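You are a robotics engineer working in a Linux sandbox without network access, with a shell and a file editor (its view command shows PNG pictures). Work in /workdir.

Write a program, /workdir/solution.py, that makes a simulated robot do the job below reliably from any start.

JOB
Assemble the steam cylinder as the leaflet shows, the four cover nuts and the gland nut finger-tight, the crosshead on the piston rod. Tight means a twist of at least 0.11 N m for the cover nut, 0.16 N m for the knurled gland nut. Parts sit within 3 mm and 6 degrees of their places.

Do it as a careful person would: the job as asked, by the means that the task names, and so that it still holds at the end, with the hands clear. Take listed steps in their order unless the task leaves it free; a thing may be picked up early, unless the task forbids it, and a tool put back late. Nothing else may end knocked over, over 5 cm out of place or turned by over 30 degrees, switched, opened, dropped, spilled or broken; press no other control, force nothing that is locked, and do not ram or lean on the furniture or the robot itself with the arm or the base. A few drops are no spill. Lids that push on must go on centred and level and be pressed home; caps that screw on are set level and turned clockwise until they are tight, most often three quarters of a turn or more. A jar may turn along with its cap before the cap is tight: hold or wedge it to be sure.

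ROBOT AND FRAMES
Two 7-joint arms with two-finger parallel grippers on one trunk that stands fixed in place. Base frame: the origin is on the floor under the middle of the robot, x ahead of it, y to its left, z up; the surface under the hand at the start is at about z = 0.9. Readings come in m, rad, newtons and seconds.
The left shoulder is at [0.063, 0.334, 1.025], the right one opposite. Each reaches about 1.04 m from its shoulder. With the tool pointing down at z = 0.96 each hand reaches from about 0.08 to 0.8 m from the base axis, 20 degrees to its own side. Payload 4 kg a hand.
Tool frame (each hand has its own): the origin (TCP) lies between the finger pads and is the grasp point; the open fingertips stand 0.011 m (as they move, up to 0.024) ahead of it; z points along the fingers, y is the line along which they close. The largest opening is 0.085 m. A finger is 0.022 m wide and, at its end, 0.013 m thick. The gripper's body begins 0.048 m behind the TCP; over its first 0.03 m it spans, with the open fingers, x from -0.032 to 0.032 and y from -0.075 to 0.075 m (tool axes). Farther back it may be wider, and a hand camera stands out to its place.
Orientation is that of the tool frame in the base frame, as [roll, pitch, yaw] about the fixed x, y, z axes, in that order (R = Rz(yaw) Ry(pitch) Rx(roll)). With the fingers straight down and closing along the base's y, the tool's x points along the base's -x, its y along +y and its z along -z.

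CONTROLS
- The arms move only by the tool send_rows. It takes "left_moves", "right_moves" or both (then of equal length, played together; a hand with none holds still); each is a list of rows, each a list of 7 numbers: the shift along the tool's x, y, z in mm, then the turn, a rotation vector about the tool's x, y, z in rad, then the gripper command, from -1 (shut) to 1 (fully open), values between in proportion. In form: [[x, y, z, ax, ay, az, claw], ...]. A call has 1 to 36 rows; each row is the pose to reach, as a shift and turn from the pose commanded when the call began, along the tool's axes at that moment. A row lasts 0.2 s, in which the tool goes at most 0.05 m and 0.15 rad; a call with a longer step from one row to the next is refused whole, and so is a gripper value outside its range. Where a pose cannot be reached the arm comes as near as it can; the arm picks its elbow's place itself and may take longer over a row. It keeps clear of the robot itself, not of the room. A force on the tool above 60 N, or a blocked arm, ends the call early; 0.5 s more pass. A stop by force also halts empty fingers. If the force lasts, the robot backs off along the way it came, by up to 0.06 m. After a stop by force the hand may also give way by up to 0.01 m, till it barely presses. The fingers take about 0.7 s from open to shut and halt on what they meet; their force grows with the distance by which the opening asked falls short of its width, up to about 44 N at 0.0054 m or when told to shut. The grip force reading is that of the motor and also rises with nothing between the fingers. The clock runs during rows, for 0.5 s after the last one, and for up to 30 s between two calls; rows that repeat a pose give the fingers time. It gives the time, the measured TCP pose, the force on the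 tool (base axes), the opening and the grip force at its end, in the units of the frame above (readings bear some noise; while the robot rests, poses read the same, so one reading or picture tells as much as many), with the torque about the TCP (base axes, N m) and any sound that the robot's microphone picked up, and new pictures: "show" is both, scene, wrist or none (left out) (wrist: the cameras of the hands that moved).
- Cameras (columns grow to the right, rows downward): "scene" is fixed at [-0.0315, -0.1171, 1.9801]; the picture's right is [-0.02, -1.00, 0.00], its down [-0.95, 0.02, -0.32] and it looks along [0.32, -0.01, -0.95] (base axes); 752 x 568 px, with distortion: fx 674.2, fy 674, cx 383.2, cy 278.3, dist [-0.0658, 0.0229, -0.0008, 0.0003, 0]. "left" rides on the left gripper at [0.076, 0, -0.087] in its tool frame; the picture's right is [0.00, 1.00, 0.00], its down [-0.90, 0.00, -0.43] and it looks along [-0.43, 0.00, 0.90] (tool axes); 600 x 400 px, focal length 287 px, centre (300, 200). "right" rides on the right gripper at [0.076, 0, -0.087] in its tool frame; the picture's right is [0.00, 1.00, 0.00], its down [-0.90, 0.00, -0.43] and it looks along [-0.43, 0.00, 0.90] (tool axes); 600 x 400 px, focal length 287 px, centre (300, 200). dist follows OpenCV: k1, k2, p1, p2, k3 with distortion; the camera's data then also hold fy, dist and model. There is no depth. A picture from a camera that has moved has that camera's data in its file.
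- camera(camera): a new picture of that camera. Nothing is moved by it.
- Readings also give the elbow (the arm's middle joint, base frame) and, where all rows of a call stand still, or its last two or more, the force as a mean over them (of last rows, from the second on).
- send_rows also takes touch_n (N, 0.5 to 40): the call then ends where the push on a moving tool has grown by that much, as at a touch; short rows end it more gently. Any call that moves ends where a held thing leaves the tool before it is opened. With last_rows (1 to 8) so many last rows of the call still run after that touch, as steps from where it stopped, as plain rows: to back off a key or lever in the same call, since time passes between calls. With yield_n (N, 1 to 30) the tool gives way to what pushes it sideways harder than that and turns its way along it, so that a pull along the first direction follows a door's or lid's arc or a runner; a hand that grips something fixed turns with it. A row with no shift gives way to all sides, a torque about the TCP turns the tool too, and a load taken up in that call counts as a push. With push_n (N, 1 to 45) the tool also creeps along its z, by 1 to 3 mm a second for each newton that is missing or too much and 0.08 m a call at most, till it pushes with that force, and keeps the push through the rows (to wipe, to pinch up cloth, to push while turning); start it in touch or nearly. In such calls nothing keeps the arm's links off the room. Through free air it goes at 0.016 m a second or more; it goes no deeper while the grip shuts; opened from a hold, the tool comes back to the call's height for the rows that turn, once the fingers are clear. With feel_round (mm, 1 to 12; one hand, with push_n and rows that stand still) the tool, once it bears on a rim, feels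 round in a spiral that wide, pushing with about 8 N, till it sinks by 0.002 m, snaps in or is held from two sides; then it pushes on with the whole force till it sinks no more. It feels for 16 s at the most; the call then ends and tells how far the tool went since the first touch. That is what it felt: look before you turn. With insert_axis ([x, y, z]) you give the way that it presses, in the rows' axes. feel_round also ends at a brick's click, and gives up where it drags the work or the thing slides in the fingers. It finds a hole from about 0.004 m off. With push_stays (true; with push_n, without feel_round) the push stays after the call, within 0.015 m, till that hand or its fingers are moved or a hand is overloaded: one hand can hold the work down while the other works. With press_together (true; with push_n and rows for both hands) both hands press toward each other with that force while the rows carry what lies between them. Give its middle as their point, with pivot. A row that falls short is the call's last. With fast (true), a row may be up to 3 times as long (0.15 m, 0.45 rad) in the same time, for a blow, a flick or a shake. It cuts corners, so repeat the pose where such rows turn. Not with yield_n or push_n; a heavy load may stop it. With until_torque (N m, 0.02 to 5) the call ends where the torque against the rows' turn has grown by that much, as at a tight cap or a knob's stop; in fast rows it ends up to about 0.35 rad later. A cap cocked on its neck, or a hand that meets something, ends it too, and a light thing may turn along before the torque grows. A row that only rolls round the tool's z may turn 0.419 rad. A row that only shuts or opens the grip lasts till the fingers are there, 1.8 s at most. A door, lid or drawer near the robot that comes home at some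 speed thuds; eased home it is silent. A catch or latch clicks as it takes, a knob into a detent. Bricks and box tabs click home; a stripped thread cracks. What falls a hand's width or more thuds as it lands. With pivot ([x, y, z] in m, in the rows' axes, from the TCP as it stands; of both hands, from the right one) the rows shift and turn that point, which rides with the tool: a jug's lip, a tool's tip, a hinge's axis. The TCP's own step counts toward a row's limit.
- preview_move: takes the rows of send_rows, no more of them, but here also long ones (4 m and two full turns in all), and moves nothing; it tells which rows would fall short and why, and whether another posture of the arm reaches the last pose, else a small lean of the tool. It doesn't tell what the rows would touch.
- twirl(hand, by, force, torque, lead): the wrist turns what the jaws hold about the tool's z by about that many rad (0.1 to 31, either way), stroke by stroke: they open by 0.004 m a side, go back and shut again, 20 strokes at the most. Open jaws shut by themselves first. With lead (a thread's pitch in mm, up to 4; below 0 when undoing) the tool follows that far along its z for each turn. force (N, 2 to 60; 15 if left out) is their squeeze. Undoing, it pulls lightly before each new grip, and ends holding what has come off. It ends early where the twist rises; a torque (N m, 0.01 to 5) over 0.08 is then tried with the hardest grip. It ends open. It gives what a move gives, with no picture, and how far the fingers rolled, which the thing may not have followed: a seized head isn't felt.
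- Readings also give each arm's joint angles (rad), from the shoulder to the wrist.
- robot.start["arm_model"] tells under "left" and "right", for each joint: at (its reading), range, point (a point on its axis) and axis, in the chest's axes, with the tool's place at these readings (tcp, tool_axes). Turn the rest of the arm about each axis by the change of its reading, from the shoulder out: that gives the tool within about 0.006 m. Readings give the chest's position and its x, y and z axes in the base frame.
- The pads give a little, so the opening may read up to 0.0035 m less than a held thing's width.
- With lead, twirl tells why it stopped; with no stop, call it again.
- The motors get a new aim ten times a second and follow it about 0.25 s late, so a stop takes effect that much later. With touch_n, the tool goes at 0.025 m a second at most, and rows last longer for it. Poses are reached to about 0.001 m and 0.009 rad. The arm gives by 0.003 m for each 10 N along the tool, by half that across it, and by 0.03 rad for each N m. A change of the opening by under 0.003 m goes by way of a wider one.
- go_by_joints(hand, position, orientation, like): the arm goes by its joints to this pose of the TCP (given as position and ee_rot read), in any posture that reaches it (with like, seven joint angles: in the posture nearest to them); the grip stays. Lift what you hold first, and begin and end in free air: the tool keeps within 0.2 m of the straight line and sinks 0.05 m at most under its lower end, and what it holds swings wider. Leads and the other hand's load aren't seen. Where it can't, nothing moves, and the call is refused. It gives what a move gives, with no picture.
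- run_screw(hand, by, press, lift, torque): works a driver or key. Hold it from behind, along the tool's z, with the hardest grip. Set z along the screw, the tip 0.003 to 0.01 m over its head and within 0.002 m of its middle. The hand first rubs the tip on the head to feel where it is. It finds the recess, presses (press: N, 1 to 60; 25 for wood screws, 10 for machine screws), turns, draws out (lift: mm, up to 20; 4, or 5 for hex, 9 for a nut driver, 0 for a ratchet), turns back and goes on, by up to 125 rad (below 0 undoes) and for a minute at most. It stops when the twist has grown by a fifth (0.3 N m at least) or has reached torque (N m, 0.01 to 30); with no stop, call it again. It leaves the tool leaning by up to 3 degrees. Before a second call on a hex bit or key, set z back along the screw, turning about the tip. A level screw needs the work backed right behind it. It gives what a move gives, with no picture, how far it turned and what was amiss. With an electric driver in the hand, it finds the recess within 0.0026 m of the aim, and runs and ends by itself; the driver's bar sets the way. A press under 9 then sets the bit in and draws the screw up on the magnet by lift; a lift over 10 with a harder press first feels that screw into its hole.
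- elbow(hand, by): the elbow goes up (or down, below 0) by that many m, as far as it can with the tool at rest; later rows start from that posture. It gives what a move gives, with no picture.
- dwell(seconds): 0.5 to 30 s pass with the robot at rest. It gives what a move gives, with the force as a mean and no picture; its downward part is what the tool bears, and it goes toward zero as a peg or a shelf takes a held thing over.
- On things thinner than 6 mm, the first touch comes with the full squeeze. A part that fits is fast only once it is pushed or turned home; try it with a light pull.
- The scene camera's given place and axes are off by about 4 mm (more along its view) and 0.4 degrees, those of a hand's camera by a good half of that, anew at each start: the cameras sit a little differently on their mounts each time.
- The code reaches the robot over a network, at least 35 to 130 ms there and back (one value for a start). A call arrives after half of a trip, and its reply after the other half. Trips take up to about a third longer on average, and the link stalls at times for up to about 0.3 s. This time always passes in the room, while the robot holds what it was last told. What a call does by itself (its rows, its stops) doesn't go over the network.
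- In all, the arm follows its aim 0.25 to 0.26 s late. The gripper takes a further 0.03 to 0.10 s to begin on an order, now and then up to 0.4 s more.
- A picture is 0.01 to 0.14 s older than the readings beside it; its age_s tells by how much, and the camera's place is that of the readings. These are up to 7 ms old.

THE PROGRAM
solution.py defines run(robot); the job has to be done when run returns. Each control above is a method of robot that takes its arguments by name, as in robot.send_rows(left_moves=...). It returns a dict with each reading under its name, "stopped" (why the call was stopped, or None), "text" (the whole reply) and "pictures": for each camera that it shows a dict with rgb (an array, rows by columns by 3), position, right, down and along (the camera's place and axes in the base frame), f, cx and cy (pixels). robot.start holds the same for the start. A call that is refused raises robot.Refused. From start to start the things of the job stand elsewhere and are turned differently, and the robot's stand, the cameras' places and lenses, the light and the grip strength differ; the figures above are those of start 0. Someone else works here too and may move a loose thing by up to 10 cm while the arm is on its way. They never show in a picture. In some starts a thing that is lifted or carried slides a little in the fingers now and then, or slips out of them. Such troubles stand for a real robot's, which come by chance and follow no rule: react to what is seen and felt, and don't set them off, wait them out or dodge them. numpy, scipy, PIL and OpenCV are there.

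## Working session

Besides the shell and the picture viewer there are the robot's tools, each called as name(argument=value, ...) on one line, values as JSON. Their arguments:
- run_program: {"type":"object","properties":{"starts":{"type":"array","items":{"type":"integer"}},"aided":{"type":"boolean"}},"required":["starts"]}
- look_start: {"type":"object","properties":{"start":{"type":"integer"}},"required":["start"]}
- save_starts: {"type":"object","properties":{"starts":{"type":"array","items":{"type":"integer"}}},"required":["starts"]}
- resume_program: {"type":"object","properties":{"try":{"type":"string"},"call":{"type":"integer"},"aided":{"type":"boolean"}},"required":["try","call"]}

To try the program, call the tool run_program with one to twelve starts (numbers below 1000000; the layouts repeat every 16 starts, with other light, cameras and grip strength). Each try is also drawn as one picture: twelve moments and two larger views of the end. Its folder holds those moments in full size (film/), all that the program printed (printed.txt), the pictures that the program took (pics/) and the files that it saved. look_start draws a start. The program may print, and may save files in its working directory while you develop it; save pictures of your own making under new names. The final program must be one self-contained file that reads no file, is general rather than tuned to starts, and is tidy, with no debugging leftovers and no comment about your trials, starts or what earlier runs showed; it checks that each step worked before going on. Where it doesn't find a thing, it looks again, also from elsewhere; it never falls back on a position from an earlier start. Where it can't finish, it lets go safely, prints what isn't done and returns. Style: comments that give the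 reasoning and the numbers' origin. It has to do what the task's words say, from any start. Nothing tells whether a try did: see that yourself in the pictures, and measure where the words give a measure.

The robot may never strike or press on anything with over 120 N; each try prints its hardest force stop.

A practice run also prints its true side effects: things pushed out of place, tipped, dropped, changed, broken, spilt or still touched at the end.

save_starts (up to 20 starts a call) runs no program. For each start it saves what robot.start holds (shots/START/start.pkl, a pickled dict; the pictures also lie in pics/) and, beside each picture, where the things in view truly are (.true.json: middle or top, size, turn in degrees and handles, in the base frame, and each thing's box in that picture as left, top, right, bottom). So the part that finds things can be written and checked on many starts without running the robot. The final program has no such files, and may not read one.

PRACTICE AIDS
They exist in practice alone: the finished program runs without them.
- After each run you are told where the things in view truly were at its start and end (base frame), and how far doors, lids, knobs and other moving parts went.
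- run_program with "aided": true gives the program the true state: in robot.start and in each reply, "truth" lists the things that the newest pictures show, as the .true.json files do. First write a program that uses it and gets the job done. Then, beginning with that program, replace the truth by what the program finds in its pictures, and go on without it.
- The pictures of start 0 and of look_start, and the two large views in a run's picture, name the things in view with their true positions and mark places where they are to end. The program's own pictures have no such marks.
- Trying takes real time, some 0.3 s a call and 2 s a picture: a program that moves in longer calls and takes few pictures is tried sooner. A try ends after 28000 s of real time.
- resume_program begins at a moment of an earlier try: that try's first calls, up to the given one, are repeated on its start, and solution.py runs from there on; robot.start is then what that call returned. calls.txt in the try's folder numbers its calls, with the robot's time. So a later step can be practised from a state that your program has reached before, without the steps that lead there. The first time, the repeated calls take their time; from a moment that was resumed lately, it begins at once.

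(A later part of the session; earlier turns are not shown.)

View /workdir/v/m.png

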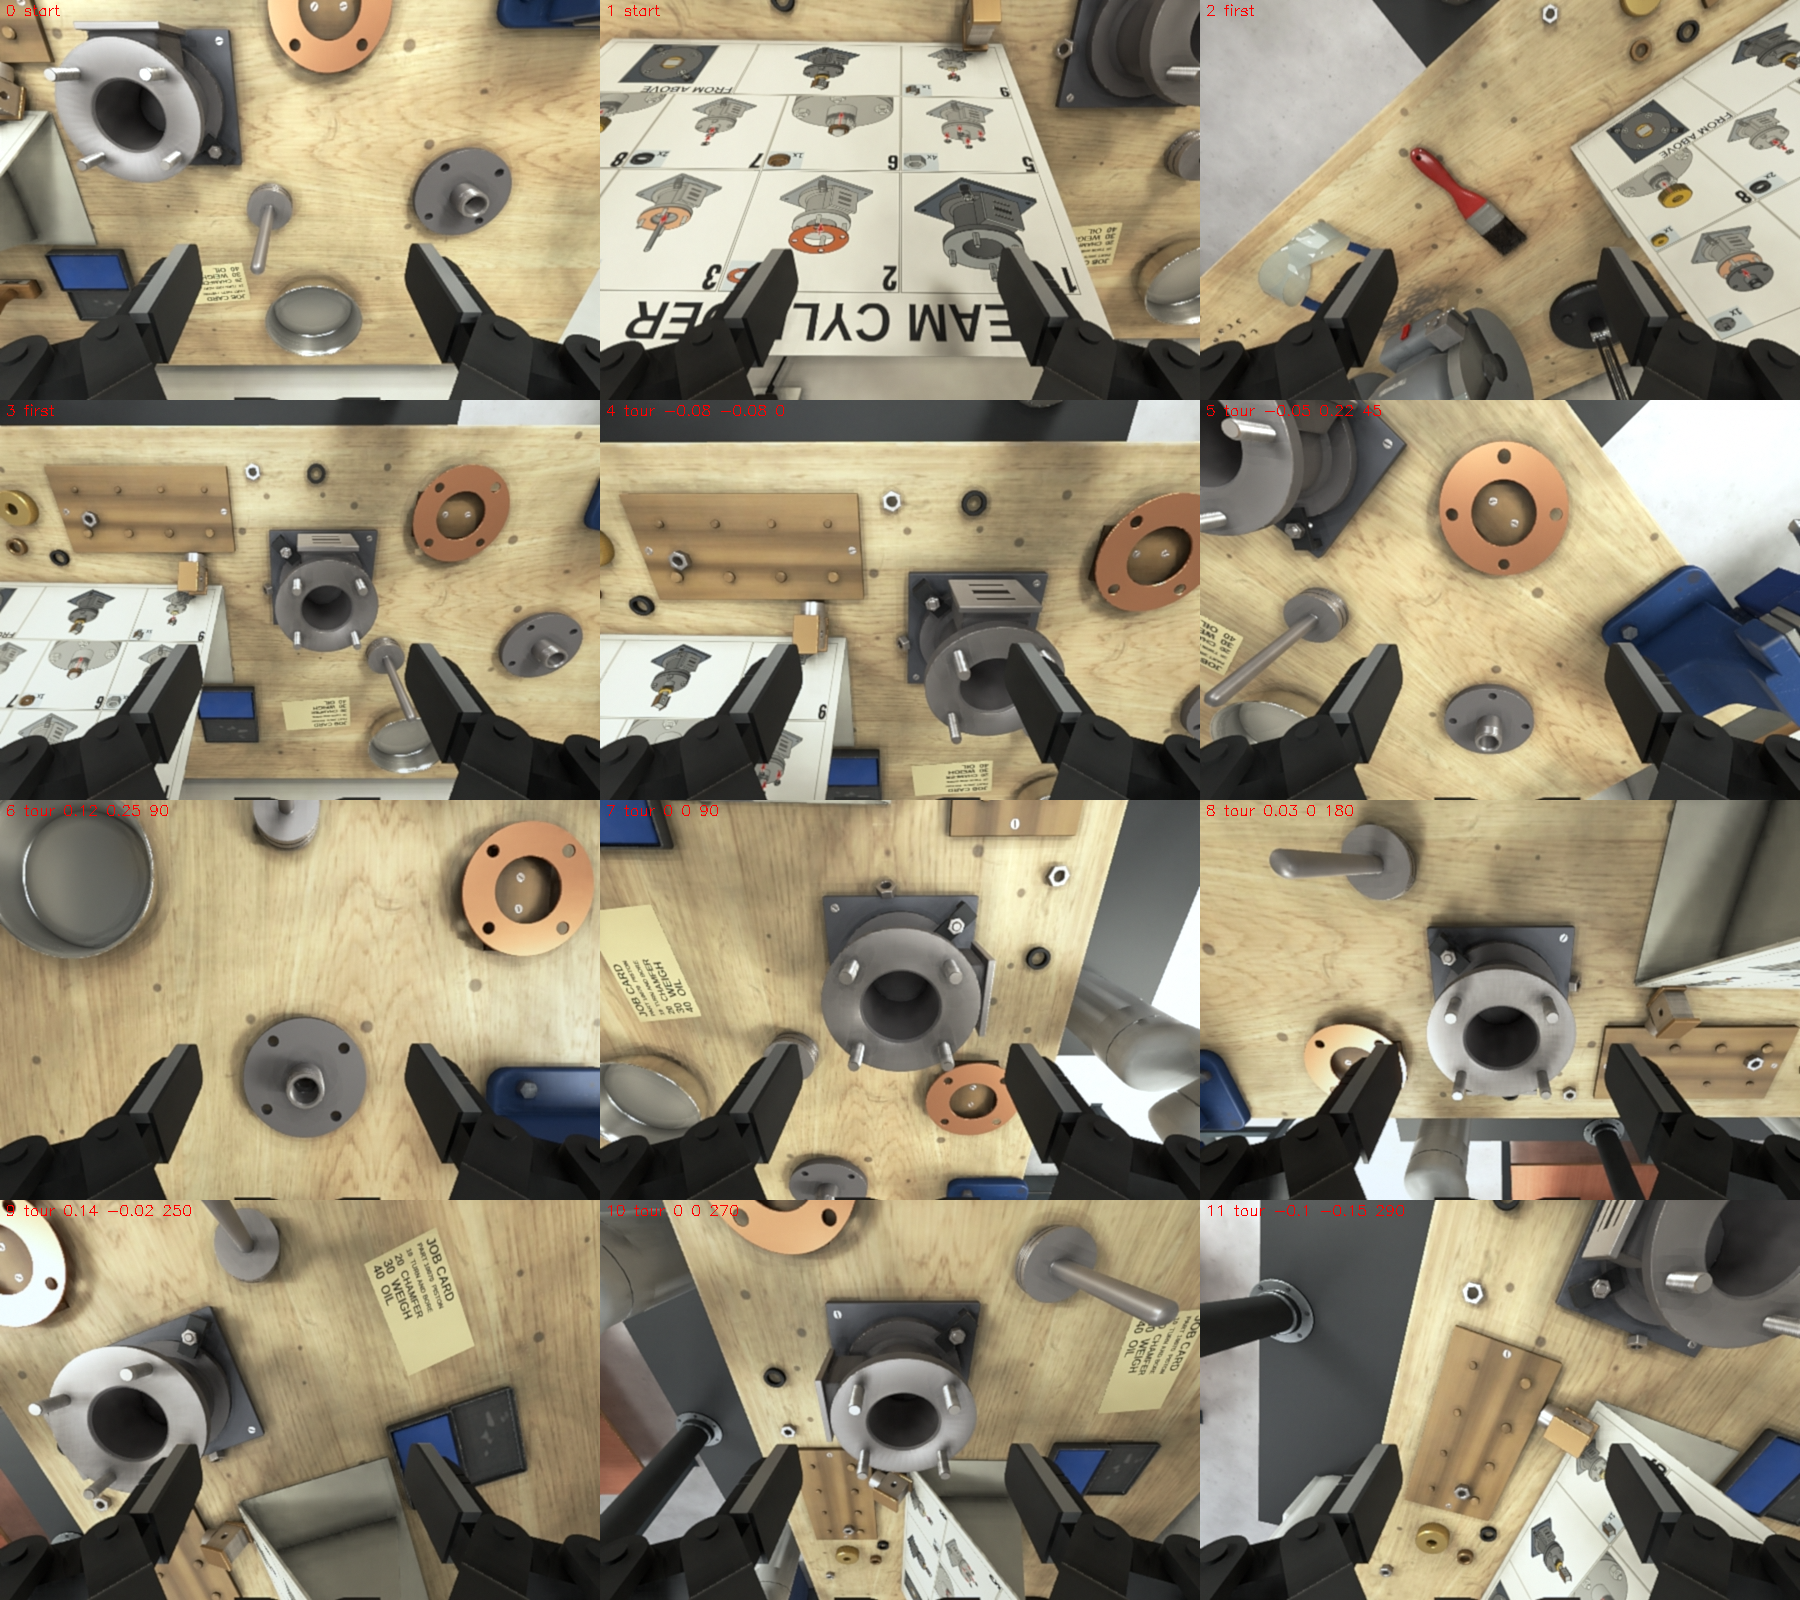

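run_program(starts=[1,3,4,5,6,7,8], aided=true)

```text
start 1: the program ran to its end; ended at 115 s after 67 calls; force stops 0; side effects: none; picture: runs/014_start1/film.png
truly, at the start (base frame, m): piston with rod middle [0.539, 0.337, 0.972], turned -7.0 degrees; copper gasket middle [0.261, 0.41, 0.915], turned -90.0 degrees; back cover middle [0.472, 0.562, 0.922], turned -148.0 degrees; neck bush middle [0.372, 0.127, 0.904], turned 166.0 degrees; packing ring middle [0.491, 0.152, 0.904], turned -44.0 degrees; packing ring middle [0.481, 0.203, 0.904], turned 169.0 degrees; crosshead middle [0.222, -0.3, 0.927], turned 2.0 degrees; cover nut middle [0.326, -0.01, 0.904], turned 100.0 degrees; cover nut middle [0.307, 0.045, 0.912], turned -120.0 degrees; cover nut middle [0.242, 0.235, 0.904], turned -115.0 degrees; cover nut middle [0.268, -0.081, 0.912], turned 121.0 degrees; knurled gland nut middle [0.221, -0.201, 0.908], turned 147.0 degrees; cylinder leaflet middle [0.452, -0.13, 1.033], turned -90.0 degrees; rubber stamp middle [0.636, -0.07, 0.939], turned -90.0 degrees; ink pad middle [0.636, 0.06, 0.908], turned -90.0 degrees; pipe wrench middle [0.803, -0.07, 1.241], turned -161.0 degrees
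truly, at the end (base frame, m): piston with rod middle [0.539, 0.337, 0.972], turned -7.0 degrees; copper gasket middle [0.261, 0.41, 0.915], turned -90.0 degrees; back cover middle [0.472, 0.562, 0.922], turned -148.0 degrees; neck bush middle [0.372, 0.127, 0.904], turned 166.0 degrees; packing ring middle [0.491, 0.152, 0.904], turned -44.0 degrees; packing ring middle [0.481, 0.203, 0.904], turned 169.0 degrees; crosshead middle [0.222, -0.3, 0.927], turned 2.0 degrees; cover nut middle [0.326, -0.01, 0.904], turned 100.0 degrees; cover nut middle [0.307, 0.045, 0.912], turned -120.0 degrees; cover nut middle [0.242, 0.235, 0.904], turned -115.0 degrees; cover nut middle [0.268, -0.081, 0.912], turned 121.0 degrees; knurled gland nut middle [0.221, -0.201, 0.908], turned 147.0 degrees; cylinder leaflet middle [0.452, -0.13, 1.033], turned -90.0 degrees; second fitting bench drawer middle [0.368, -0.073, 0.777], slid to 0.0 (shut 0.0, open 0.445); vice jaw middle [0.161, 0.67, 0.97], slid to 0.0 (shut 0.0, open 0.08); vice screw bar middle [0.086, 0.67, 0.946], turned to 0.0 degrees (shut 0.0, open 200.0)
truly, parts that move: second fitting bench drawer slides from 0 (shut) to 445 (open) mm: 0 at the start, 0 to 0 on the way, 0 at the end; vice jaw slides from 0 (shut) to 80 (open) mm: 0 at the start, 0 to 0 on the way, 0 at the end; left fitting bench drawer slides from 0 (shut) to 445 (open) mm: 0 at the start, 0 to 0 on the way, 0 at the end; vice screw bar turns from 0 (shut) to 200 (open) degrees: 0 at the start, 0 to 0 on the way, 0 at the end
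JOINTS left 18.2
left tour 36.2 52.62654232978821
left close 73.0 97.4140362739563
True
JOINTS right 92.8
end 115.1 151.11788082122803 6.055239615

start 3: the program ran to its end; ended at 97 s after 63 calls; force stops 0; side effects: none; picture: runs/014_start3/film.png
truly, at the start (base frame, m): piston with rod middle [0.654, 0.279, 0.972], turned 107.0 degrees; copper gasket middle [0.411, 0.36, 0.915], turned -90.0 degrees; back cover middle [0.52, 0.538, 0.922], turned 75.0 degrees; neck bush middle [0.39, 0.126, 0.904], turned 162.0 degrees; packing ring middle [0.386, 0.213, 0.904], turned -58.0 degrees; packing ring middle [0.39, 0.01, 0.912], turned -38.0 degrees; crosshead middle [0.36, -0.236, 0.927], turned -153.0 degrees; cover nut middle [0.403, -0.079, 0.912], turned -176.0 degrees; cover nut middle [0.599, 0.073, 0.904], turned -40.0 degrees; cover nut middle [0.476, -0.125, 0.904], turned 2.0 degrees; cover nut middle [0.501, 0.07, 0.904], turned -126.0 degrees; knurled gland nut middle [0.424, -0.198, 0.908], turned -90.0 degrees; cylinder leaflet middle [0.602, -0.18, 1.033], turned -90.0 degrees; vice jaw middle [0.311, 0.62, 0.97], slid to 0.0 (shut 0.0, open 0.08)
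truly, at the end (base frame, m): back cover middle [0.52, 0.538, 0.922], turned 75.0 degrees; neck bush middle [0.39, 0.126, 0.904], turned 162.0 degrees; packing ring middle [0.39, 0.01, 0.912], turned -38.0 degrees; crosshead middle [0.36, -0.236, 0.927], turned -153.0 degrees; cover nut middle [0.403, -0.079, 0.912], turned -176.0 degrees; cover nut middle [0.476, -0.125, 0.904], turned 2.0 degrees; cover nut middle [0.501, 0.07, 0.904], turned -126.0 degrees; knurled gland nut middle [0.424, -0.198, 0.908], turned -90.0 degrees; cylinder leaflet middle [0.602, -0.18, 1.033], turned -90.0 degrees; second fitting bench drawer middle [0.518, -0.123, 0.777], slid to 0.0 (shut 0.0, open 0.445); vice jaw middle [0.311, 0.62, 0.97], slid to 0.0 (shut 0.0, open 0.08); vice screw bar middle [0.236, 0.62, 0.946], turned to 0.0 degrees (shut 0.0, open 200.0)
truly, parts that move: vice jaw slides from 0 (shut) to 80 (open) mm: 0 at the start, 0 to 0 on the way, 0 at the end; second fitting bench drawer slides from 0 (shut) to 445 (open) mm: 0 at the start, 0 to 0 on the way, 0 at the end; left fitting bench drawer slides from 0 (shut) to 445 (open) mm: 0 at the start, 0 to 0 on the way, 0 at the end; vice screw bar turns from 0 (shut) to 200 (open) degrees: 0 at the start, 0 to 0 on the way, 0 at the end
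left tour 32.5 42.645148515701294
left close 61.3 80.60267639160156
True
end 96.9 126.35963559150696 6.455075661

start 4: the program ran to its end; ended at 111 s after 63 calls; force stops 0; side effects: none; picture: runs/014_start4/film.png
truly, at the start (base frame, m): piston with rod middle [0.581, 0.219, 0.972], turned -134.0 degrees; copper gasket middle [0.311, 0.31, 0.915], turned -90.0 degrees; back cover middle [0.495, 0.417, 0.922], turned 144.0 degrees; neck bush middle [0.411, 0.262, 0.904], turned -63.0 degrees; packing ring middle [0.428, 0.02, 0.904], turned -156.0 degrees; packing ring middle [0.34, -0.291, 0.904], turned -12.0 degrees; crosshead middle [0.349, -0.22, 0.935], turned 61.0 degrees; cover nut middle [0.496, 0.235, 0.904], turned -168.0 degrees; cover nut middle [0.533, 0.107, 0.904], turned 172.0 degrees; cover nut middle [0.374, -0.149, 0.904], turned -129.0 degrees; cover nut middle [0.25, 0.03, 0.904], turned 10.0 degrees; knurled gland nut middle [0.279, -0.329, 0.908], turned 87.0 degrees; cylinder leaflet middle [0.502, -0.23, 1.033], turned -90.0 degrees; second fitting bench drawer middle [0.417, -0.173, 0.777], slid to 0.0 (shut 0.0, open 0.445); vice jaw middle [0.211, 0.57, 0.97], slid to 0.0 (shut 0.0, open 0.08); left fitting bench drawer middle [0.418, 0.381, 0.777], slid to 0.0 (shut 0.0, open 0.445)
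truly, at the end (base frame, m): piston with rod middle [0.581, 0.219, 0.972], turned -134.0 degrees; copper gasket middle [0.311, 0.31, 0.915], turned -90.0 degrees; back cover middle [0.495, 0.417, 0.922], turned 144.0 degrees; packing ring middle [0.428, 0.02, 0.904], turned -156.0 degrees; packing ring middle [0.34, -0.291, 0.904], turned -12.0 degrees; crosshead middle [0.349, -0.22, 0.935], turned 61.0 degrees; cover nut middle [0.533, 0.107, 0.904], turned 172.0 degrees; cover nut middle [0.374, -0.149, 0.904], turned -129.0 degrees; cover nut middle [0.25, 0.03, 0.904], turned 10.0 degrees; knurled gland nut middle [0.279, -0.329, 0.908], turned 87.0 degrees; cylinder leaflet middle [0.502, -0.23, 1.033], turned -90.0 degrees; second fitting bench drawer middle [0.417, -0.173, 0.777], slid to 0.0 (shut 0.0, open 0.445); vice jaw middle [0.211, 0.57, 0.97], slid to 0.0 (shut 0.0, open 0.08)
truly, parts that move: second fitting bench drawer slides from 0 (shut) to 445 (open) mm: 0 at the start, 0 to 0 on the way, 0 at the end; vice jaw slides from 0 (shut) to 80 (open) mm: 0 at the start, 0 to 0 on the way, 0 at the end; left fitting bench drawer slides from 0 (shut) to 445 (open) mm: 0 at the start, 0 to 0 on the way, 0 at the end; vice screw bar turns from 0 (shut) to 200 (open) degrees: 0 at the start, 0 to 0 on the way, 0 at the end
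left tour 32.6 49.94794416427612
left close 72.9 94.04397702217102
True
end 110.5 142.0209891796112 5.573593512

start 5: the program ran to its end; ended at 124 s after 69 calls; force stops 0; side effects: none; picture: runs/014_start5/film.png
truly, at the start (base frame, m): piston with rod middle [0.642, 0.25, 0.972], turned -154.0 degrees; copper gasket middle [0.347, 0.259, 0.915], turned -92.0 degrees; back cover middle [0.54, 0.383, 0.922], turned 81.0 degrees; neck bush middle [0.311, 0.139, 0.904], turned -127.0 degrees; packing ring middle [0.606, 0.02, 0.904], turned 138.0 degrees; packing ring middle [0.414, -0.315, 0.904], turned -171.0 degrees; crosshead middle [0.396, -0.258, 0.935], turned 37.0 degrees; cover nut middle [0.425, -0.155, 0.904], turned 111.0 degrees; cover nut middle [0.389, 0.148, 0.914], turned -33.0 degrees; cover nut middle [0.342, -0.175, 0.912], turned 24.0 degrees; cover nut middle [0.389, -0.419, 0.904], turned -169.0 degrees; knurled gland nut middle [0.318, -0.333, 0.908], turned 143.0 degrees; cylinder leaflet middle [0.552, -0.28, 1.033], turned -90.0 degrees; second fitting bench drawer middle [0.468, -0.223, 0.777], slid to 0.0 (shut 0.0, open 0.445); vice jaw middle [0.261, 0.52, 0.97], slid to 0.0 (shut 0.0, open 0.08)
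truly, at the end (base frame, m): piston with rod middle [0.642, 0.25, 0.972], turned -154.0 degrees; copper gasket middle [0.347, 0.259, 0.915], turned -92.0 degrees; back cover middle [0.54, 0.383, 0.922], turned 81.0 degrees; neck bush middle [0.311, 0.139, 0.904], turned -127.0 degrees; packing ring middle [0.414, -0.315, 0.904], turned -171.0 degrees; crosshead middle [0.396, -0.258, 0.935], turned 37.0 degrees; cover nut middle [0.425, -0.155, 0.904], turned 111.0 degrees; cover nut middle [0.342, -0.175, 0.912], turned 24.0 degrees; cover nut middle [0.389, -0.419, 0.904], turned -169.0 degrees; knurled gland nut middle [0.318, -0.333, 0.908], turned 143.0 degrees; cylinder leaflet middle [0.552, -0.28, 1.033], turned -90.0 degrees; vice jaw middle [0.261, 0.52, 0.97], slid to 0.0 (shut 0.0, open 0.08); second fitting bench drawer middle [0.468, -0.223, 0.777], slid to 0.0 (shut 0.0, open 0.445); vice screw bar middle [0.186, 0.52, 0.946], turned to 0.0 degrees (shut 0.0, open 200.0); ink pad middle [0.736, -0.09, 0.908], turned -90.0 degrees
truly, parts that move: second fitting bench drawer slides from 0 (shut) to 445 (open) mm: 0 at the start, 0 to 0 on the way, 0 at the end; vice jaw slides from 0 (shut) to 80 (open) mm: 0 at the start, 0 to 0 on the way, 0 at the end; vice screw bar turns from 0 (shut) to 200 (open) degrees: 0 at the start, 0 to 0 on the way, 0 at the end; left fitting bench drawer slides from 0 (shut) to 445 (open) mm: 0 at the start, 0 to 0 on the way, 0 at the end
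JOINTS left 35.6
left tour 35.6 46.77398347854614
left close 76.6 94.94603991508484
JOINTS left 83.3
True
end 123.7 148.59714698791504 6.407506652

start 6: the program ran to its end; ended at 116 s after 68 calls; force stops 0; side effects: none; picture: runs/014_start6/film.png
truly, at the start (base frame, m): piston with rod middle [0.469, 0.219, 0.972], turned 120.0 degrees; copper gasket middle [0.261, 0.31, 0.915], turned -90.0 degrees; back cover middle [0.474, 0.381, 0.922], turned -13.0 degrees; neck bush middle [0.204, 0.058, 0.904], turned 138.0 degrees; packing ring middle [0.231, 0.207, 0.904], turned -102.0 degrees; packing ring middle [0.297, -0.317, 0.904], turned 102.0 degrees; crosshead middle [0.303, -0.248, 0.927], turned 86.0 degrees; cover nut middle [0.245, -0.164, 0.912], turned 145.0 degrees; cover nut middle [0.353, 0.056, 0.914], turned -125.0 degrees; cover nut middle [0.21, 0.143, 0.904], turned 81.0 degrees; cover nut middle [0.291, -0.388, 0.904], turned -132.0 degrees; knurled gland nut middle [0.204, -0.288, 0.908], turned 102.0 degrees; cylinder leaflet middle [0.452, -0.23, 1.033], turned -90.0 degrees; ink pad middle [0.636, -0.04, 0.908], turned -90.0 degrees; rubber stamp middle [0.636, -0.17, 0.939], turned -90.0 degrees; job card middle [0.636, 0.13, 0.9], turned -84.0 degrees
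truly, at the end (base frame, m): piston with rod middle [0.469, 0.219, 0.972], turned 120.0 degrees; copper gasket middle [0.261, 0.31, 0.915], turned -90.0 degrees; back cover middle [0.474, 0.381, 0.922], turned -13.0 degrees; neck bush middle [0.204, 0.058, 0.904], turned 138.0 degrees; packing ring middle [0.231, 0.207, 0.904], turned -102.0 degrees; packing ring middle [0.297, -0.317, 0.904], turned 102.0 degrees; crosshead middle [0.303, -0.248, 0.927], turned 86.0 degrees; cover nut middle [0.245, -0.164, 0.912], turned 145.0 degrees; cover nut middle [0.353, 0.056, 0.914], turned -125.0 degrees; cover nut middle [0.21, 0.143, 0.904], turned 81.0 degrees; cover nut middle [0.291, -0.388, 0.904], turned -132.0 degrees; knurled gland nut middle [0.204, -0.288, 0.908], turned 102.0 degrees; cylinder leaflet middle [0.452, -0.23, 1.033], turned -90.0 degrees; vice jaw middle [0.161, 0.57, 0.97], slid to 0.0 (shut 0.0, open 0.08); vice screw bar middle [0.086, 0.57, 0.946], turned to 0.0 degrees (shut 0.0, open 200.0); ink pad middle [0.636, -0.04, 0.908], turned -90.0 degrees
truly, parts that move: vice jaw slides from 0 (shut) to 80 (open) mm: 0 at the start, 0 to 0 on the way, 0 at the end; vice screw bar turns from 0 (shut) to 200 (open) degrees: 0 at the start, 0 to 0 on the way, 0 at the end
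JOINTS left 17.0
left tour 34.9 51.934473276138306
left close 70.2 93.53680539131165
True
JOINTS right 89.2
end 115.7 152.40809559822083 6.178328704

start 7: the program ran to its end; ended at 106 s after 66 calls; force stops 0; side effects: none; picture: runs/014_start7/film.png
truly, at the start (base frame, m): piston with rod middle [0.533, 0.244, 0.972], turned -40.0 degrees; copper gasket middle [0.302, 0.358, 0.915], turned -86.0 degrees; back cover middle [0.478, 0.39, 0.922], turned 5.0 degrees; neck bush middle [0.43, 0.107, 0.914], turned -158.0 degrees; packing ring middle [0.259, 0.223, 0.904], turned -67.0 degrees; packing ring middle [0.359, -0.035, 0.912], turned -162.0 degrees; crosshead middle [0.334, -0.144, 0.935], turned -90.0 degrees; cover nut middle [0.272, 0.169, 0.904], turned -138.0 degrees; cover nut middle [0.381, 0.072, 0.904], turned -116.0 degrees; cover nut middle [0.304, -0.045, 0.912], turned -105.0 degrees; cover nut middle [0.287, -0.005, 0.912], turned -120.0 degrees; knurled gland nut middle [0.305, -0.311, 0.908], turned -164.0 degrees; cylinder leaflet middle [0.502, -0.18, 1.033], turned -90.0 degrees; second fitting bench drawer middle [0.418, -0.123, 0.777], slid to 0.0 (shut 0.0, open 0.445)
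truly, at the end (base frame, m): piston with rod middle [0.533, 0.244, 0.972], turned -40.0 degrees; copper gasket middle [0.302, 0.358, 0.915], turned -86.0 degrees; back cover middle [0.478, 0.39, 0.922], turned 5.0 degrees; neck bush middle [0.43, 0.107, 0.914], turned -158.0 degrees; packing ring middle [0.359, -0.035, 0.912], turned -162.0 degrees; crosshead middle [0.334, -0.144, 0.935], turned -90.0 degrees; cover nut middle [0.381, 0.072, 0.904], turned -116.0 degrees; cover nut middle [0.304, -0.045, 0.912], turned -105.0 degrees; cover nut middle [0.287, -0.005, 0.912], turned -120.0 degrees; knurled gland nut middle [0.305, -0.311, 0.908], turned -164.0 degrees; cylinder leaflet middle [0.502, -0.18, 1.033], turned -90.0 degrees; second fitting bench drawer middle [0.418, -0.123, 0.777], slid to 0.0 (shut 0.0, open 0.445); vice jaw middle [0.211, 0.62, 0.97], slid to 0.0 (shut 0.0, open 0.08); job card middle [0.686, 0.18, 0.9], turned -84.0 degrees
truly, parts that move: second fitting bench drawer slides from 0 (shut) to 445 (open) mm: 0 at the start, 0 to 0 on the way, 0 at the end; left fitting bench drawer slides from 0 (shut) to 445 (open) mm: 0 at the start, 0 to 0 on the way, 0 at the end; vice jaw slides from 0 (shut) to 80 (open) mm: 0 at the start, 0 to 0 on the way, 0 at the end; vice screw bar turns from 0 (shut) to 200 (open) degrees: 0 at the start, 0 to 0 on the way, 0 at the end; third fitting bench drawer slides from 0 (shut) to 445 (open) mm: 0 at the start, 0 to 0 on the way, 0 at the end
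JOINTS left 28.8
left tour 33.9 43.72248291969299
left close 68.3 88.68311333656311
True
end 106.2 134.03749465942383 5.978558251

start 8: the program ran to its end; ended at 117 s after 67 calls; force stops 0; side effects: none; picture: runs/014_start8/film.png
truly, at the start (base frame, m): piston with rod middle [0.489, 0.08, 0.972], turned 110.0 degrees; copper gasket middle [0.261, 0.26, 0.915], turned -90.0 degrees; back cover middle [0.425, 0.355, 0.922], turned -155.0 degrees; neck bush middle [0.388, 0.186, 0.904], turned 100.0 degrees; packing ring middle [0.249, -0.311, 0.904], turned -151.0 degrees; packing ring middle [0.325, -0.398, 0.904], turned 87.0 degrees; crosshead middle [0.242, -0.226, 0.935], turned -137.0 degrees; cover nut middle [0.194, 0.056, 0.904], turned 19.0 degrees; cover nut middle [0.187, 0.146, 0.904], turned -158.0 degrees; cover nut middle [0.237, 0.05, 0.904], turned -168.0 degrees; cover nut middle [0.275, -0.382, 0.904], turned -178.0 degrees; knurled gland nut middle [0.216, -0.412, 0.908], turned -80.0 degrees; cylinder leaflet middle [0.452, -0.28, 1.033], turned -90.0 degrees; ink pad middle [0.636, -0.09, 0.908], turned -90.0 degrees; rubber stamp middle [0.636, -0.22, 0.939], turned -90.0 degrees; second fitting bench drawer middle [0.367, -0.223, 0.777], slid to 0.0 (shut 0.0, open 0.445)
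truly, at the end (base frame, m): piston with rod middle [0.489, 0.08, 0.972], turned 110.0 degrees; copper gasket middle [0.261, 0.26, 0.915], turned -90.0 degrees; back cover middle [0.425, 0.355, 0.922], turned -155.0 degrees; neck bush middle [0.388, 0.186, 0.904], turned 100.0 degrees; packing ring middle [0.249, -0.311, 0.904], turned -151.0 degrees; packing ring middle [0.325, -0.398, 0.904], turned 87.0 degrees; crosshead middle [0.242, -0.226, 0.935], turned -137.0 degrees; cover nut middle [0.194, 0.056, 0.904], turned 19.0 degrees; cover nut middle [0.237, 0.05, 0.904], turned -168.0 degrees; cover nut middle [0.275, -0.382, 0.904], turned -178.0 degrees; knurled gland nut middle [0.216, -0.412, 0.908], turned -80.0 degrees; cylinder leaflet middle [0.452, -0.28, 1.033], turned -90.0 degrees; second fitting bench drawer middle [0.367, -0.223, 0.777], slid to 0.0 (shut 0.0, open 0.445); vice jaw middle [0.161, 0.52, 0.97], slid to 0.0 (shut 0.0, open 0.08); vice screw bar middle [0.086, 0.52, 0.946], turned to 0.0 degrees (shut 0.0, open 200.0); rubber stamp middle [0.636, -0.22, 0.939], turned -90.0 degrees
truly, parts that move: second fitting bench drawer slides from 0 (shut) to 445 (open) mm: 0 at the start, 0 to 0 on the way, 0 at the end; vice jaw slides from 0 (shut) to 80 (open) mm: 0 at the start, 0 to 0 on the way, 0 at the end; left fitting bench drawer slides from 0 (shut) to 445 (open) mm: 0 at the start, 0 to 0 on the way, 0 at the end; vice screw bar turns from 0 (shut) to 200 (open) degrees: 0 at the start, 0 to 0 on the way, 0 at the end
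left tour 32.1 50.07900357246399
left close 70.6 93.30917716026306
JOINTS left 76.5
True
JOINTS right 95.9
end 116.9 153.67510318756104 5.909130477
```

run_program(starts=[9,10,11,12,13,14,15], aided=true)

```text
start 9: the program ran to its end; ended at 141 s after 70 calls; force stops 0; side effects: none; picture: runs/015_start9/film.png
truly, at the start (base frame, m): piston with rod middle [0.502, 0.422, 0.972], turned -122.0 degrees; copper gasket middle [0.356, 0.407, 0.915], turned -89.0 degrees; back cover middle [0.585, 0.571, 0.922], turned 110.0 degrees; neck bush middle [0.345, 0.206, 0.904], turned -48.0 degrees; packing ring middle [0.412, 0.074, 0.912], turned 50.0 degrees; packing ring middle [0.58, 0.18, 0.904], turned 5.0 degrees; crosshead middle [0.338, 0.146, 0.927], turned 162.0 degrees; cover nut middle [0.447, 0.302, 0.914], turned -157.0 degrees; cover nut middle [0.421, -0.004, 0.908], turned 42.0 degrees; cover nut middle [0.475, 0.117, 0.904], turned 64.0 degrees; cover nut middle [0.422, -0.079, 0.904], turned 174.0 degrees; knurled gland nut middle [0.338, -0.188, 0.908], turned -73.0 degrees; cylinder leaflet middle [0.552, -0.13, 1.033], turned -90.0 degrees; vice jaw middle [0.261, 0.67, 0.97], slid to 0.0 (shut 0.0, open 0.08); ink pad middle [0.736, 0.06, 0.908], turned -90.0 degrees; rubber stamp middle [0.736, -0.07, 0.939], turned -90.0 degrees
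truly, at the end (base frame, m): piston with rod middle [0.502, 0.422, 0.972], turned -122.0 degrees; copper gasket middle [0.356, 0.407, 0.915], turned -89.0 degrees; back cover middle [0.585, 0.571, 0.922], turned 110.0 degrees; neck bush middle [0.345, 0.206, 0.904], turned -48.0 degrees; packing ring middle [0.412, 0.074, 0.912], turned 50.0 degrees; packing ring middle [0.58, 0.18, 0.904], turned 5.0 degrees; crosshead middle [0.338, 0.146, 0.927], turned 162.0 degrees; cover nut middle [0.421, -0.004, 0.908], turned 42.0 degrees; cover nut middle [0.475, 0.117, 0.904], turned 64.0 degrees; cover nut middle [0.422, -0.079, 0.904], turned 174.0 degrees; knurled gland nut middle [0.338, -0.188, 0.908], turned -73.0 degrees; cylinder leaflet middle [0.552, -0.13, 1.033], turned -90.0 degrees; second fitting bench drawer middle [0.468, -0.073, 0.777], slid to 0.0 (shut 0.0, open 0.445); vice jaw middle [0.261, 0.67, 0.97], slid to 0.0 (shut 0.0, open 0.08); vice screw bar middle [0.186, 0.67, 0.946], turned to 0.0 degrees (shut 0.0, open 200.0)
truly, parts that move: vice jaw slides from 0 (shut) to 80 (open) mm: 0 at the start, 0 to 0 on the way, 0 at the end; left fitting bench drawer slides from 0 (shut) to 445 (open) mm: 0 at the start, 0 to 0 on the way, 0 at the end; second fitting bench drawer slides from 0 (shut) to 445 (open) mm: 0 at the start, 0 to 0 on the way, 0 at the end; vice screw bar turns from 0 (shut) to 200 (open) degrees: 0 at the start, 0 to 0 on the way, 0 at the end
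JOINTS left 28.1
JOINTS left 49.3
left tour 54.2 67.18028044700623
left close 106.2 133.3238890171051
True
end 140.8 181.74629712104797 6.471181905

start 10: the program ran to its end; ended at 115 s after 70 calls; force stops 0; side effects: none; picture: runs/015_start10/film.png
truly, at the start (base frame, m): piston with rod middle [0.595, 0.356, 0.972], turned 112.0 degrees; copper gasket middle [0.361, 0.41, 0.915], turned -90.0 degrees; back cover middle [0.544, 0.537, 0.922], turned 16.0 degrees; neck bush middle [0.602, 0.247, 0.904], turned -168.0 degrees; packing ring middle [0.411, -0.166, 0.904], turned 70.0 degrees; packing ring middle [0.381, -0.248, 0.904], turned -72.0 degrees; crosshead middle [0.384, -0.094, 0.935], turned -90.0 degrees; cover nut middle [0.555, 0.229, 0.904], turned 61.0 degrees; cover nut middle [0.388, 0.109, 0.909], turned -68.0 degrees; cover nut middle [0.309, -0.285, 0.904], turned -85.0 degrees; cover nut middle [0.461, 0.119, 0.904], turned 7.0 degrees; knurled gland nut middle [0.317, -0.184, 0.908], turned -89.0 degrees; cylinder leaflet middle [0.552, -0.13, 1.033], turned -90.0 degrees; second fitting bench drawer middle [0.468, -0.073, 0.777], slid to 0.0 (shut 0.0, open 0.445)
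truly, at the end (base frame, m): piston with rod middle [0.595, 0.356, 0.972], turned 112.0 degrees; copper gasket middle [0.361, 0.41, 0.915], turned -90.0 degrees; back cover middle [0.544, 0.537, 0.922], turned 16.0 degrees; packing ring middle [0.411, -0.166, 0.904], turned 70.0 degrees; packing ring middle [0.381, -0.248, 0.904], turned -72.0 degrees; crosshead middle [0.384, -0.094, 0.935], turned -90.0 degrees; cover nut middle [0.388, 0.109, 0.909], turned -68.0 degrees; cover nut middle [0.309, -0.285, 0.904], turned -85.0 degrees; cover nut middle [0.461, 0.119, 0.904], turned 7.0 degrees; knurled gland nut middle [0.317, -0.184, 0.908], turned -89.0 degrees; cylinder leaflet middle [0.552, -0.13, 1.033], turned -90.0 degrees; second fitting bench drawer middle [0.468, -0.073, 0.777], slid to 0.0 (shut 0.0, open 0.445); vice jaw middle [0.261, 0.67, 0.97], slid to 0.0 (shut 0.0, open 0.08); chip brush middle [0.436, -0.51, 0.908], turned 5.0 degrees
truly, parts that move: second fitting bench drawer slides from 0 (shut) to 445 (open) mm: 0 at the start, 0 to 0 on the way, 0 at the end; vice jaw slides from 0 (shut) to 80 (open) mm: 0 at the start, 0 to 0 on the way, 0 at the end; vice screw bar turns from 0 (shut) to 200 (open) degrees: 0 at the start, 0 to 0 on the way, 0 at the end
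JOINTS left 15.5
JOINTS left 36.5
left tour 41.6 54.2178008556366
left close 74.2 97.43080258369446
True
end 115.2 153.4058620929718 6.069783283

start 11: the program ran to its end; ended at 156 s after 74 calls; force stops 0; side effects: none; picture: runs/015_start11/film.png
truly, at the start (base frame, m): piston with rod middle [0.537, 0.268, 0.972], turned 158.0 degrees; copper gasket middle [0.257, 0.41, 0.915], turned -88.0 degrees; back cover middle [0.414, 0.459, 0.922], turned -166.0 degrees; neck bush middle [0.388, 0.159, 0.914], turned -105.0 degrees; packing ring middle [0.247, 0.284, 0.904], turned 134.0 degrees; packing ring middle [0.464, 0.291, 0.904], turned -169.0 degrees; crosshead middle [0.251, -0.179, 0.927], turned -82.0 degrees; cover nut middle [0.434, 0.111, 0.904], turned -131.0 degrees; cover nut middle [0.229, -0.13, 0.909], turned -9.0 degrees; cover nut middle [0.445, 0.167, 0.904], turned -101.0 degrees; cover nut middle [0.223, 0.151, 0.904], turned 53.0 degrees; knurled gland nut middle [0.232, -0.299, 0.908], turned -150.0 degrees; cylinder leaflet middle [0.452, -0.13, 1.033], turned -90.0 degrees; rubber stamp middle [0.636, -0.07, 0.939], turned -90.0 degrees; ink pad middle [0.636, 0.06, 0.908], turned -90.0 degrees; vice jaw middle [0.161, 0.67, 0.97], slid to 0.0 (shut 0.0, open 0.08)
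truly, at the end (base frame, m): piston with rod middle [0.537, 0.268, 0.972], turned 158.0 degrees; copper gasket middle [0.257, 0.41, 0.915], turned -88.0 degrees; back cover middle [0.414, 0.459, 0.922], turned -166.0 degrees; neck bush middle [0.388, 0.159, 0.914], turned -105.0 degrees; packing ring middle [0.247, 0.284, 0.904], turned 134.0 degrees; packing ring middle [0.464, 0.291, 0.904], turned -169.0 degrees; crosshead middle [0.251, -0.179, 0.927], turned -82.0 degrees; cover nut middle [0.434, 0.111, 0.904], turned -131.0 degrees; cover nut middle [0.229, -0.13, 0.909], turned -9.0 degrees; cover nut middle [0.445, 0.167, 0.904], turned -101.0 degrees; cover nut middle [0.223, 0.151, 0.904], turned 53.0 degrees; knurled gland nut middle [0.232, -0.299, 0.908], turned -150.0 degrees; cylinder leaflet middle [0.452, -0.13, 1.033], turned -90.0 degrees; vice jaw middle [0.161, 0.67, 0.97], slid to 0.0 (shut 0.0, open 0.08); chip brush middle [0.336, -0.51, 0.908], turned 5.0 degrees; ink pad middle [0.636, 0.06, 0.908], turned -90.0 degrees
truly, parts that move: vice jaw slides from 0 (shut) to 80 (open) mm: 0 at the start, 0 to 0 on the way, 0 at the end; vice screw bar turns from 0 (shut) to 200 (open) degrees: 0 at the start, 0 to 0 on the way, 0 at the end
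JOINTS left 25.4
left tour 48.1 58.26382350921631
JOINTS left 70.7
left close 108.6 131.45576310157776
True
JOINTS right 130.7
end 155.6 193.36180710792542 8.507760503

start 12: the program ran to its end; ended at 114 s after 68 calls; force stops 0; side effects: none; picture: runs/015_start12/film.png
truly, at the start (base frame, m): piston with rod middle [0.608, 0.169, 0.972], turned 16.0 degrees; copper gasket middle [0.361, 0.36, 0.915], turned -90.0 degrees; back cover middle [0.551, 0.463, 0.922], turned 144.0 degrees; neck bush middle [0.402, -0.243, 0.904], turned 4.0 degrees; packing ring middle [0.308, 0.188, 0.904], turned -95.0 degrees; packing ring middle [0.392, 0.085, 0.904], turned -105.0 degrees; crosshead middle [0.414, -0.311, 0.927], turned -110.0 degrees; cover nut middle [0.339, -0.343, 0.904], turned 50.0 degrees; cover nut middle [0.518, 0.142, 0.914], turned -173.0 degrees; cover nut middle [0.333, 0.136, 0.904], turned 122.0 degrees; cover nut middle [0.62, 0.102, 0.904], turned 84.0 degrees; knurled gland nut middle [0.33, -0.24, 0.908], turned 39.0 degrees; cylinder leaflet middle [0.552, -0.18, 1.033], turned -90.0 degrees; second fitting bench drawer middle [0.468, -0.123, 0.777], slid to 0.0 (shut 0.0, open 0.445); chip brush middle [0.436, -0.56, 0.908], turned 5.0 degrees
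truly, at the end (base frame, m): piston with rod middle [0.608, 0.169, 0.972], turned 16.0 degrees; copper gasket middle [0.361, 0.36, 0.915], turned -90.0 degrees; back cover middle [0.551, 0.463, 0.922], turned 144.0 degrees; neck bush middle [0.402, -0.243, 0.904], turned 4.0 degrees; packing ring middle [0.308, 0.188, 0.904], turned -95.0 degrees; packing ring middle [0.392, 0.085, 0.904], turned -105.0 degrees; crosshead middle [0.414, -0.311, 0.927], turned -110.0 degrees; cover nut middle [0.339, -0.343, 0.904], turned 50.0 degrees; cover nut middle [0.518, 0.142, 0.914], turned -173.0 degrees; knurled gland nut middle [0.33, -0.24, 0.908], turned 39.0 degrees; cylinder leaflet middle [0.552, -0.18, 1.033], turned -90.0 degrees; second fitting bench drawer middle [0.468, -0.123, 0.777], slid to 0.0 (shut 0.0, open 0.445); vice jaw middle [0.261, 0.62, 0.97], slid to 0.0 (shut 0.0, open 0.08); chip brush middle [0.436, -0.56, 0.908], turned 5.0 degrees
truly, parts that move: second fitting bench drawer slides from 0 (shut) to 445 (open) mm: 0 at the start, 0 to 0 on the way, 0 at the end; vice jaw slides from 0 (shut) to 80 (open) mm: 0 at the start, 0 to 0 on the way, 0 at the end; left fitting bench drawer slides from 0 (shut) to 445 (open) mm: 0 at the start, 0 to 0 on the way, 0 at the end; vice screw bar turns from 0 (shut) to 200 (open) degrees: 0 at the start, 0 to 0 on the way, 0 at the end; third fitting bench drawer slides from 0 (shut) to 445 (open) mm: 0 at the start, 0 to 0 on the way, 0 at the end
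JOINTS left 29.7
left tour 34.7 50.76232314109802
left close 71.6 100.22848916053772
True
JOINTS right 82.4
end 113.5 154.96405124664307 6.782412439

start 13: the program ran to its end; ended at 122 s after 68 calls; force stops 0; side effects: none; picture: runs/015_start13/film.png
truly, at the start (base frame, m): piston with rod middle [0.544, 0.007, 0.972], turned 99.0 degrees; copper gasket middle [0.311, 0.21, 0.915], turned -90.0 degrees; back cover middle [0.52, 0.341, 0.922], turned -129.0 degrees; neck bush middle [0.525, 0.103, 0.904], turned 15.0 degrees; packing ring middle [0.294, 0.079, 0.904], turned 85.0 degrees; packing ring middle [0.267, -0.033, 0.904], turned -32.0 degrees; crosshead middle [0.312, -0.447, 0.927], turned 14.0 degrees; cover nut middle [0.468, -0.051, 0.909], turned -70.0 degrees; cover nut middle [0.309, -0.236, 0.912], turned 14.0 degrees; cover nut middle [0.313, -0.323, 0.912], turned 91.0 degrees; knurled gland nut middle [0.318, -0.378, 0.908], turned 6.0 degrees; cylinder leaflet middle [0.502, -0.33, 1.033], turned -90.0 degrees; job card middle [0.686, 0.03, 0.9], turned -84.0 degrees; ink pad middle [0.686, -0.14, 0.908], turned -90.0 degrees; ear defenders middle [0.846, 0.01, 1.318], turned 90.0 degrees; steel parts dish middle [0.726, 0.2, 0.921], turned -90.0 degrees
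truly, at the end (base frame, m): piston with rod middle [0.544, 0.007, 0.972], turned 99.0 degrees; copper gasket middle [0.311, 0.21, 0.915], turned -90.0 degrees; back cover middle [0.52, 0.341, 0.922], turned -129.0 degrees; packing ring middle [0.294, 0.079, 0.904], turned 85.0 degrees; packing ring middle [0.267, -0.033, 0.904], turned -32.0 degrees; crosshead middle [0.312, -0.447, 0.927], turned 14.0 degrees; cover nut middle [0.468, -0.051, 0.909], turned -70.0 degrees; cover nut middle [0.309, -0.236, 0.912], turned 14.0 degrees; cover nut middle [0.313, -0.323, 0.912], turned 91.0 degrees; knurled gland nut middle [0.318, -0.378, 0.908], turned 6.0 degrees; cylinder leaflet middle [0.502, -0.33, 1.033], turned -90.0 degrees; second fitting bench drawer middle [0.417, -0.273, 0.777], slid to 0.0 (shut 0.0, open 0.445); vice jaw middle [0.211, 0.47, 0.97], slid to 0.0 (shut 0.0, open 0.08)
truly, parts that move: vice jaw slides from 0 (shut) to 80 (open) mm: 0 at the start, 0 to 0 on the way, 0 at the end; vice screw bar turns from 0 (shut) to 200 (open) degrees: 0 at the start, 0 to 0 on the way, 0 at the end; second fitting bench drawer slides from 0 (shut) to 445 (open) mm: 0 at the start, 0 to 0 on the way, 0 at the end
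JOINTS right 9.2
left tour 37.8 48.763142108917236
left close 87.6 108.68811869621277
True
end 121.5 156.9394063949585 6.647265431

start 14: the program ran to its end; ended at 105 s after 69 calls; force stops 0; side effects: none; picture: runs/015_start14/film.png
truly, at the start (base frame, m): piston with rod middle [0.581, 0.305, 0.972], turned 60.0 degrees; copper gasket middle [0.361, 0.36, 0.915], turned -90.0 degrees; back cover middle [0.54, 0.499, 0.922], turned -167.0 degrees; neck bush middle [0.345, -0.111, 0.912], turned 2.0 degrees; packing ring middle [0.405, -0.059, 0.912], turned -72.0 degrees; packing ring middle [0.399, 0.089, 0.904], turned 4.0 degrees; crosshead middle [0.598, 0.088, 0.927], turned -86.0 degrees; cover nut middle [0.311, 0.24, 0.904], turned 74.0 degrees; cover nut middle [0.359, 0.161, 0.904], turned 2.0 degrees; cover nut middle [0.342, 0.107, 0.904], turned 139.0 degrees; cover nut middle [0.362, -0.042, 0.912], turned -52.0 degrees; knurled gland nut middle [0.367, -0.259, 0.908], turned -2.0 degrees; cylinder leaflet middle [0.543, -0.173, 1.033], turned -90.0 degrees; second fitting bench drawer middle [0.468, -0.123, 0.777], slid to 0.0 (shut 0.0, open 0.445); ink pad middle [0.736, 0.01, 0.908], turned -90.0 degrees
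truly, at the end (base frame, m): piston with rod middle [0.581, 0.305, 0.972], turned 60.0 degrees; copper gasket middle [0.361, 0.36, 0.915], turned -90.0 degrees; back cover middle [0.54, 0.499, 0.922], turned -167.0 degrees; neck bush middle [0.345, -0.111, 0.912], turned 2.0 degrees; packing ring middle [0.405, -0.059, 0.912], turned -72.0 degrees; packing ring middle [0.399, 0.089, 0.904], turned 4.0 degrees; crosshead middle [0.598, 0.088, 0.927], turned -86.0 degrees; cover nut middle [0.311, 0.24, 0.904], turned 74.0 degrees; cover nut middle [0.359, 0.161, 0.904], turned 2.0 degrees; cover nut middle [0.342, 0.107, 0.904], turned 139.0 degrees; cover nut middle [0.362, -0.042, 0.912], turned -52.0 degrees; knurled gland nut middle [0.367, -0.259, 0.908], turned -2.0 degrees; cylinder leaflet middle [0.543, -0.173, 1.033], turned -90.0 degrees; second fitting bench drawer middle [0.468, -0.123, 0.777], slid to 0.0 (shut 0.0, open 0.445); vice jaw middle [0.261, 0.62, 0.97], slid to 0.0 (shut 0.0, open 0.08); vice screw bar middle [0.186, 0.62, 0.946], turned to 0.0 degrees (shut 0.0, open 200.0)
truly, parts that move: second fitting bench drawer slides from 0 (shut) to 445 (open) mm: 0 at the start, 0 to 0 on the way, 0 at the end; vice jaw slides from 0 (shut) to 80 (open) mm: 0 at the start, 0 to 0 on the way, 0 at the end; left fitting bench drawer slides from 0 (shut) to 445 (open) mm: 0 at the start, 0 to 0 on the way, 0 at the end; vice screw bar turns from 0 (shut) to 200 (open) degrees: 0 at the start, 0 to 0 on the way, 0 at the end
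JOINTS left 25.9
left tour 34.4 49.45470643043518
left close 72.9 103.85415315628052
True
end 105.3 145.82611727714539 8.648413297

start 15: the program ran to its end; ended at 104 s after 66 calls; force stops 0; side effects: none; picture: runs/015_start15/film.png
truly, at the start (base frame, m): piston with rod middle [0.381, 0.333, 0.972], turned 175.0 degrees; copper gasket middle [0.361, 0.21, 0.915], turned -90.0 degrees; back cover middle [0.529, 0.262, 0.922], turned -135.0 degrees; neck bush middle [0.484, -0.073, 0.904], turned -145.0 degrees; packing ring middle [0.346, 0.052, 0.904], turned -38.0 degrees; packing ring middle [0.608, -0.067, 0.904], turned -101.0 degrees; crosshead middle [0.379, -0.364, 0.913], turned 11.0 degrees; cover nut middle [0.621, 0.065, 0.904], turned 134.0 degrees; cover nut middle [0.393, -0.415, 0.904], turned -37.0 degrees; cover nut middle [0.299, -0.032, 0.904], turned -176.0 degrees; cover nut middle [0.339, -0.03, 0.904], turned -55.0 degrees; knurled gland nut middle [0.315, -0.46, 0.908], turned 149.0 degrees; cylinder leaflet middle [0.552, -0.33, 1.033], turned -90.0 degrees; vice jaw middle [0.261, 0.47, 0.97], slid to 0.0 (shut 0.0, open 0.08); left fitting bench drawer middle [0.468, 0.281, 0.777], slid to 0.0 (shut 0.0, open 0.445)
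truly, at the end (base frame, m): piston with rod middle [0.381, 0.333, 0.972], turned 175.0 degrees; copper gasket middle [0.361, 0.21, 0.915], turned -90.0 degrees; back cover middle [0.529, 0.262, 0.922], turned -135.0 degrees; packing ring middle [0.346, 0.052, 0.904], turned -38.0 degrees; crosshead middle [0.379, -0.364, 0.913], turned 11.0 degrees; cover nut middle [0.621, 0.065, 0.904], turned 134.0 degrees; cover nut middle [0.393, -0.415, 0.904], turned -37.0 degrees; cover nut middle [0.299, -0.032, 0.904], turned -176.0 degrees; cover nut middle [0.339, -0.03, 0.904], turned -55.0 degrees; knurled gland nut middle [0.315, -0.46, 0.908], turned 149.0 degrees; cylinder leaflet middle [0.552, -0.33, 1.033], turned -90.0 degrees; vice jaw middle [0.261, 0.47, 0.97], slid to 0.0 (shut 0.0, open 0.08); vice screw bar middle [0.186, 0.47, 0.946], turned to 0.0 degrees (shut 0.0, open 200.0); second fitting bench drawer middle [0.467, -0.273, 0.777], slid to 0.0 (shut 0.0, open 0.445); chip brush middle [0.436, -0.71, 0.908], turned 5.0 degrees; bench lamp middle [0.667, -0.65, 1.128], turned -105.0 degrees
truly, parts that move: vice jaw slides from 0 (shut) to 80 (open) mm: 0 at the start, 0 to 0 on the way, 0 at the end; left fitting bench drawer slides from 0 (shut) to 445 (open) mm: 0 at the start, 0 to 0 on the way, 0 at the end; vice screw bar turns from 0 (shut) to 200 (open) degrees: 0 at the start, 0 to 0 on the way, 0 at the end; second fitting bench drawer slides from 0 (shut) to 445 (open) mm: 0 at the start, 0 to 0 on the way, 0 at the end
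JOINTS left 34.1
left tour 36.4 52.14668154716492
left close 69.3 98.81846833229065
True
end 103.2 143.00828766822815 6.268543159
```

```bash
cd /workdir; ls runs | tail -16
```

```text
013_start0
013_start2
014_start1
014_start3
014_start4
014_start5
014_start6
014_start7
014_start8
015_start10
015_start11
015_start12
015_start13
015_start14
015_start15
015_start9
```

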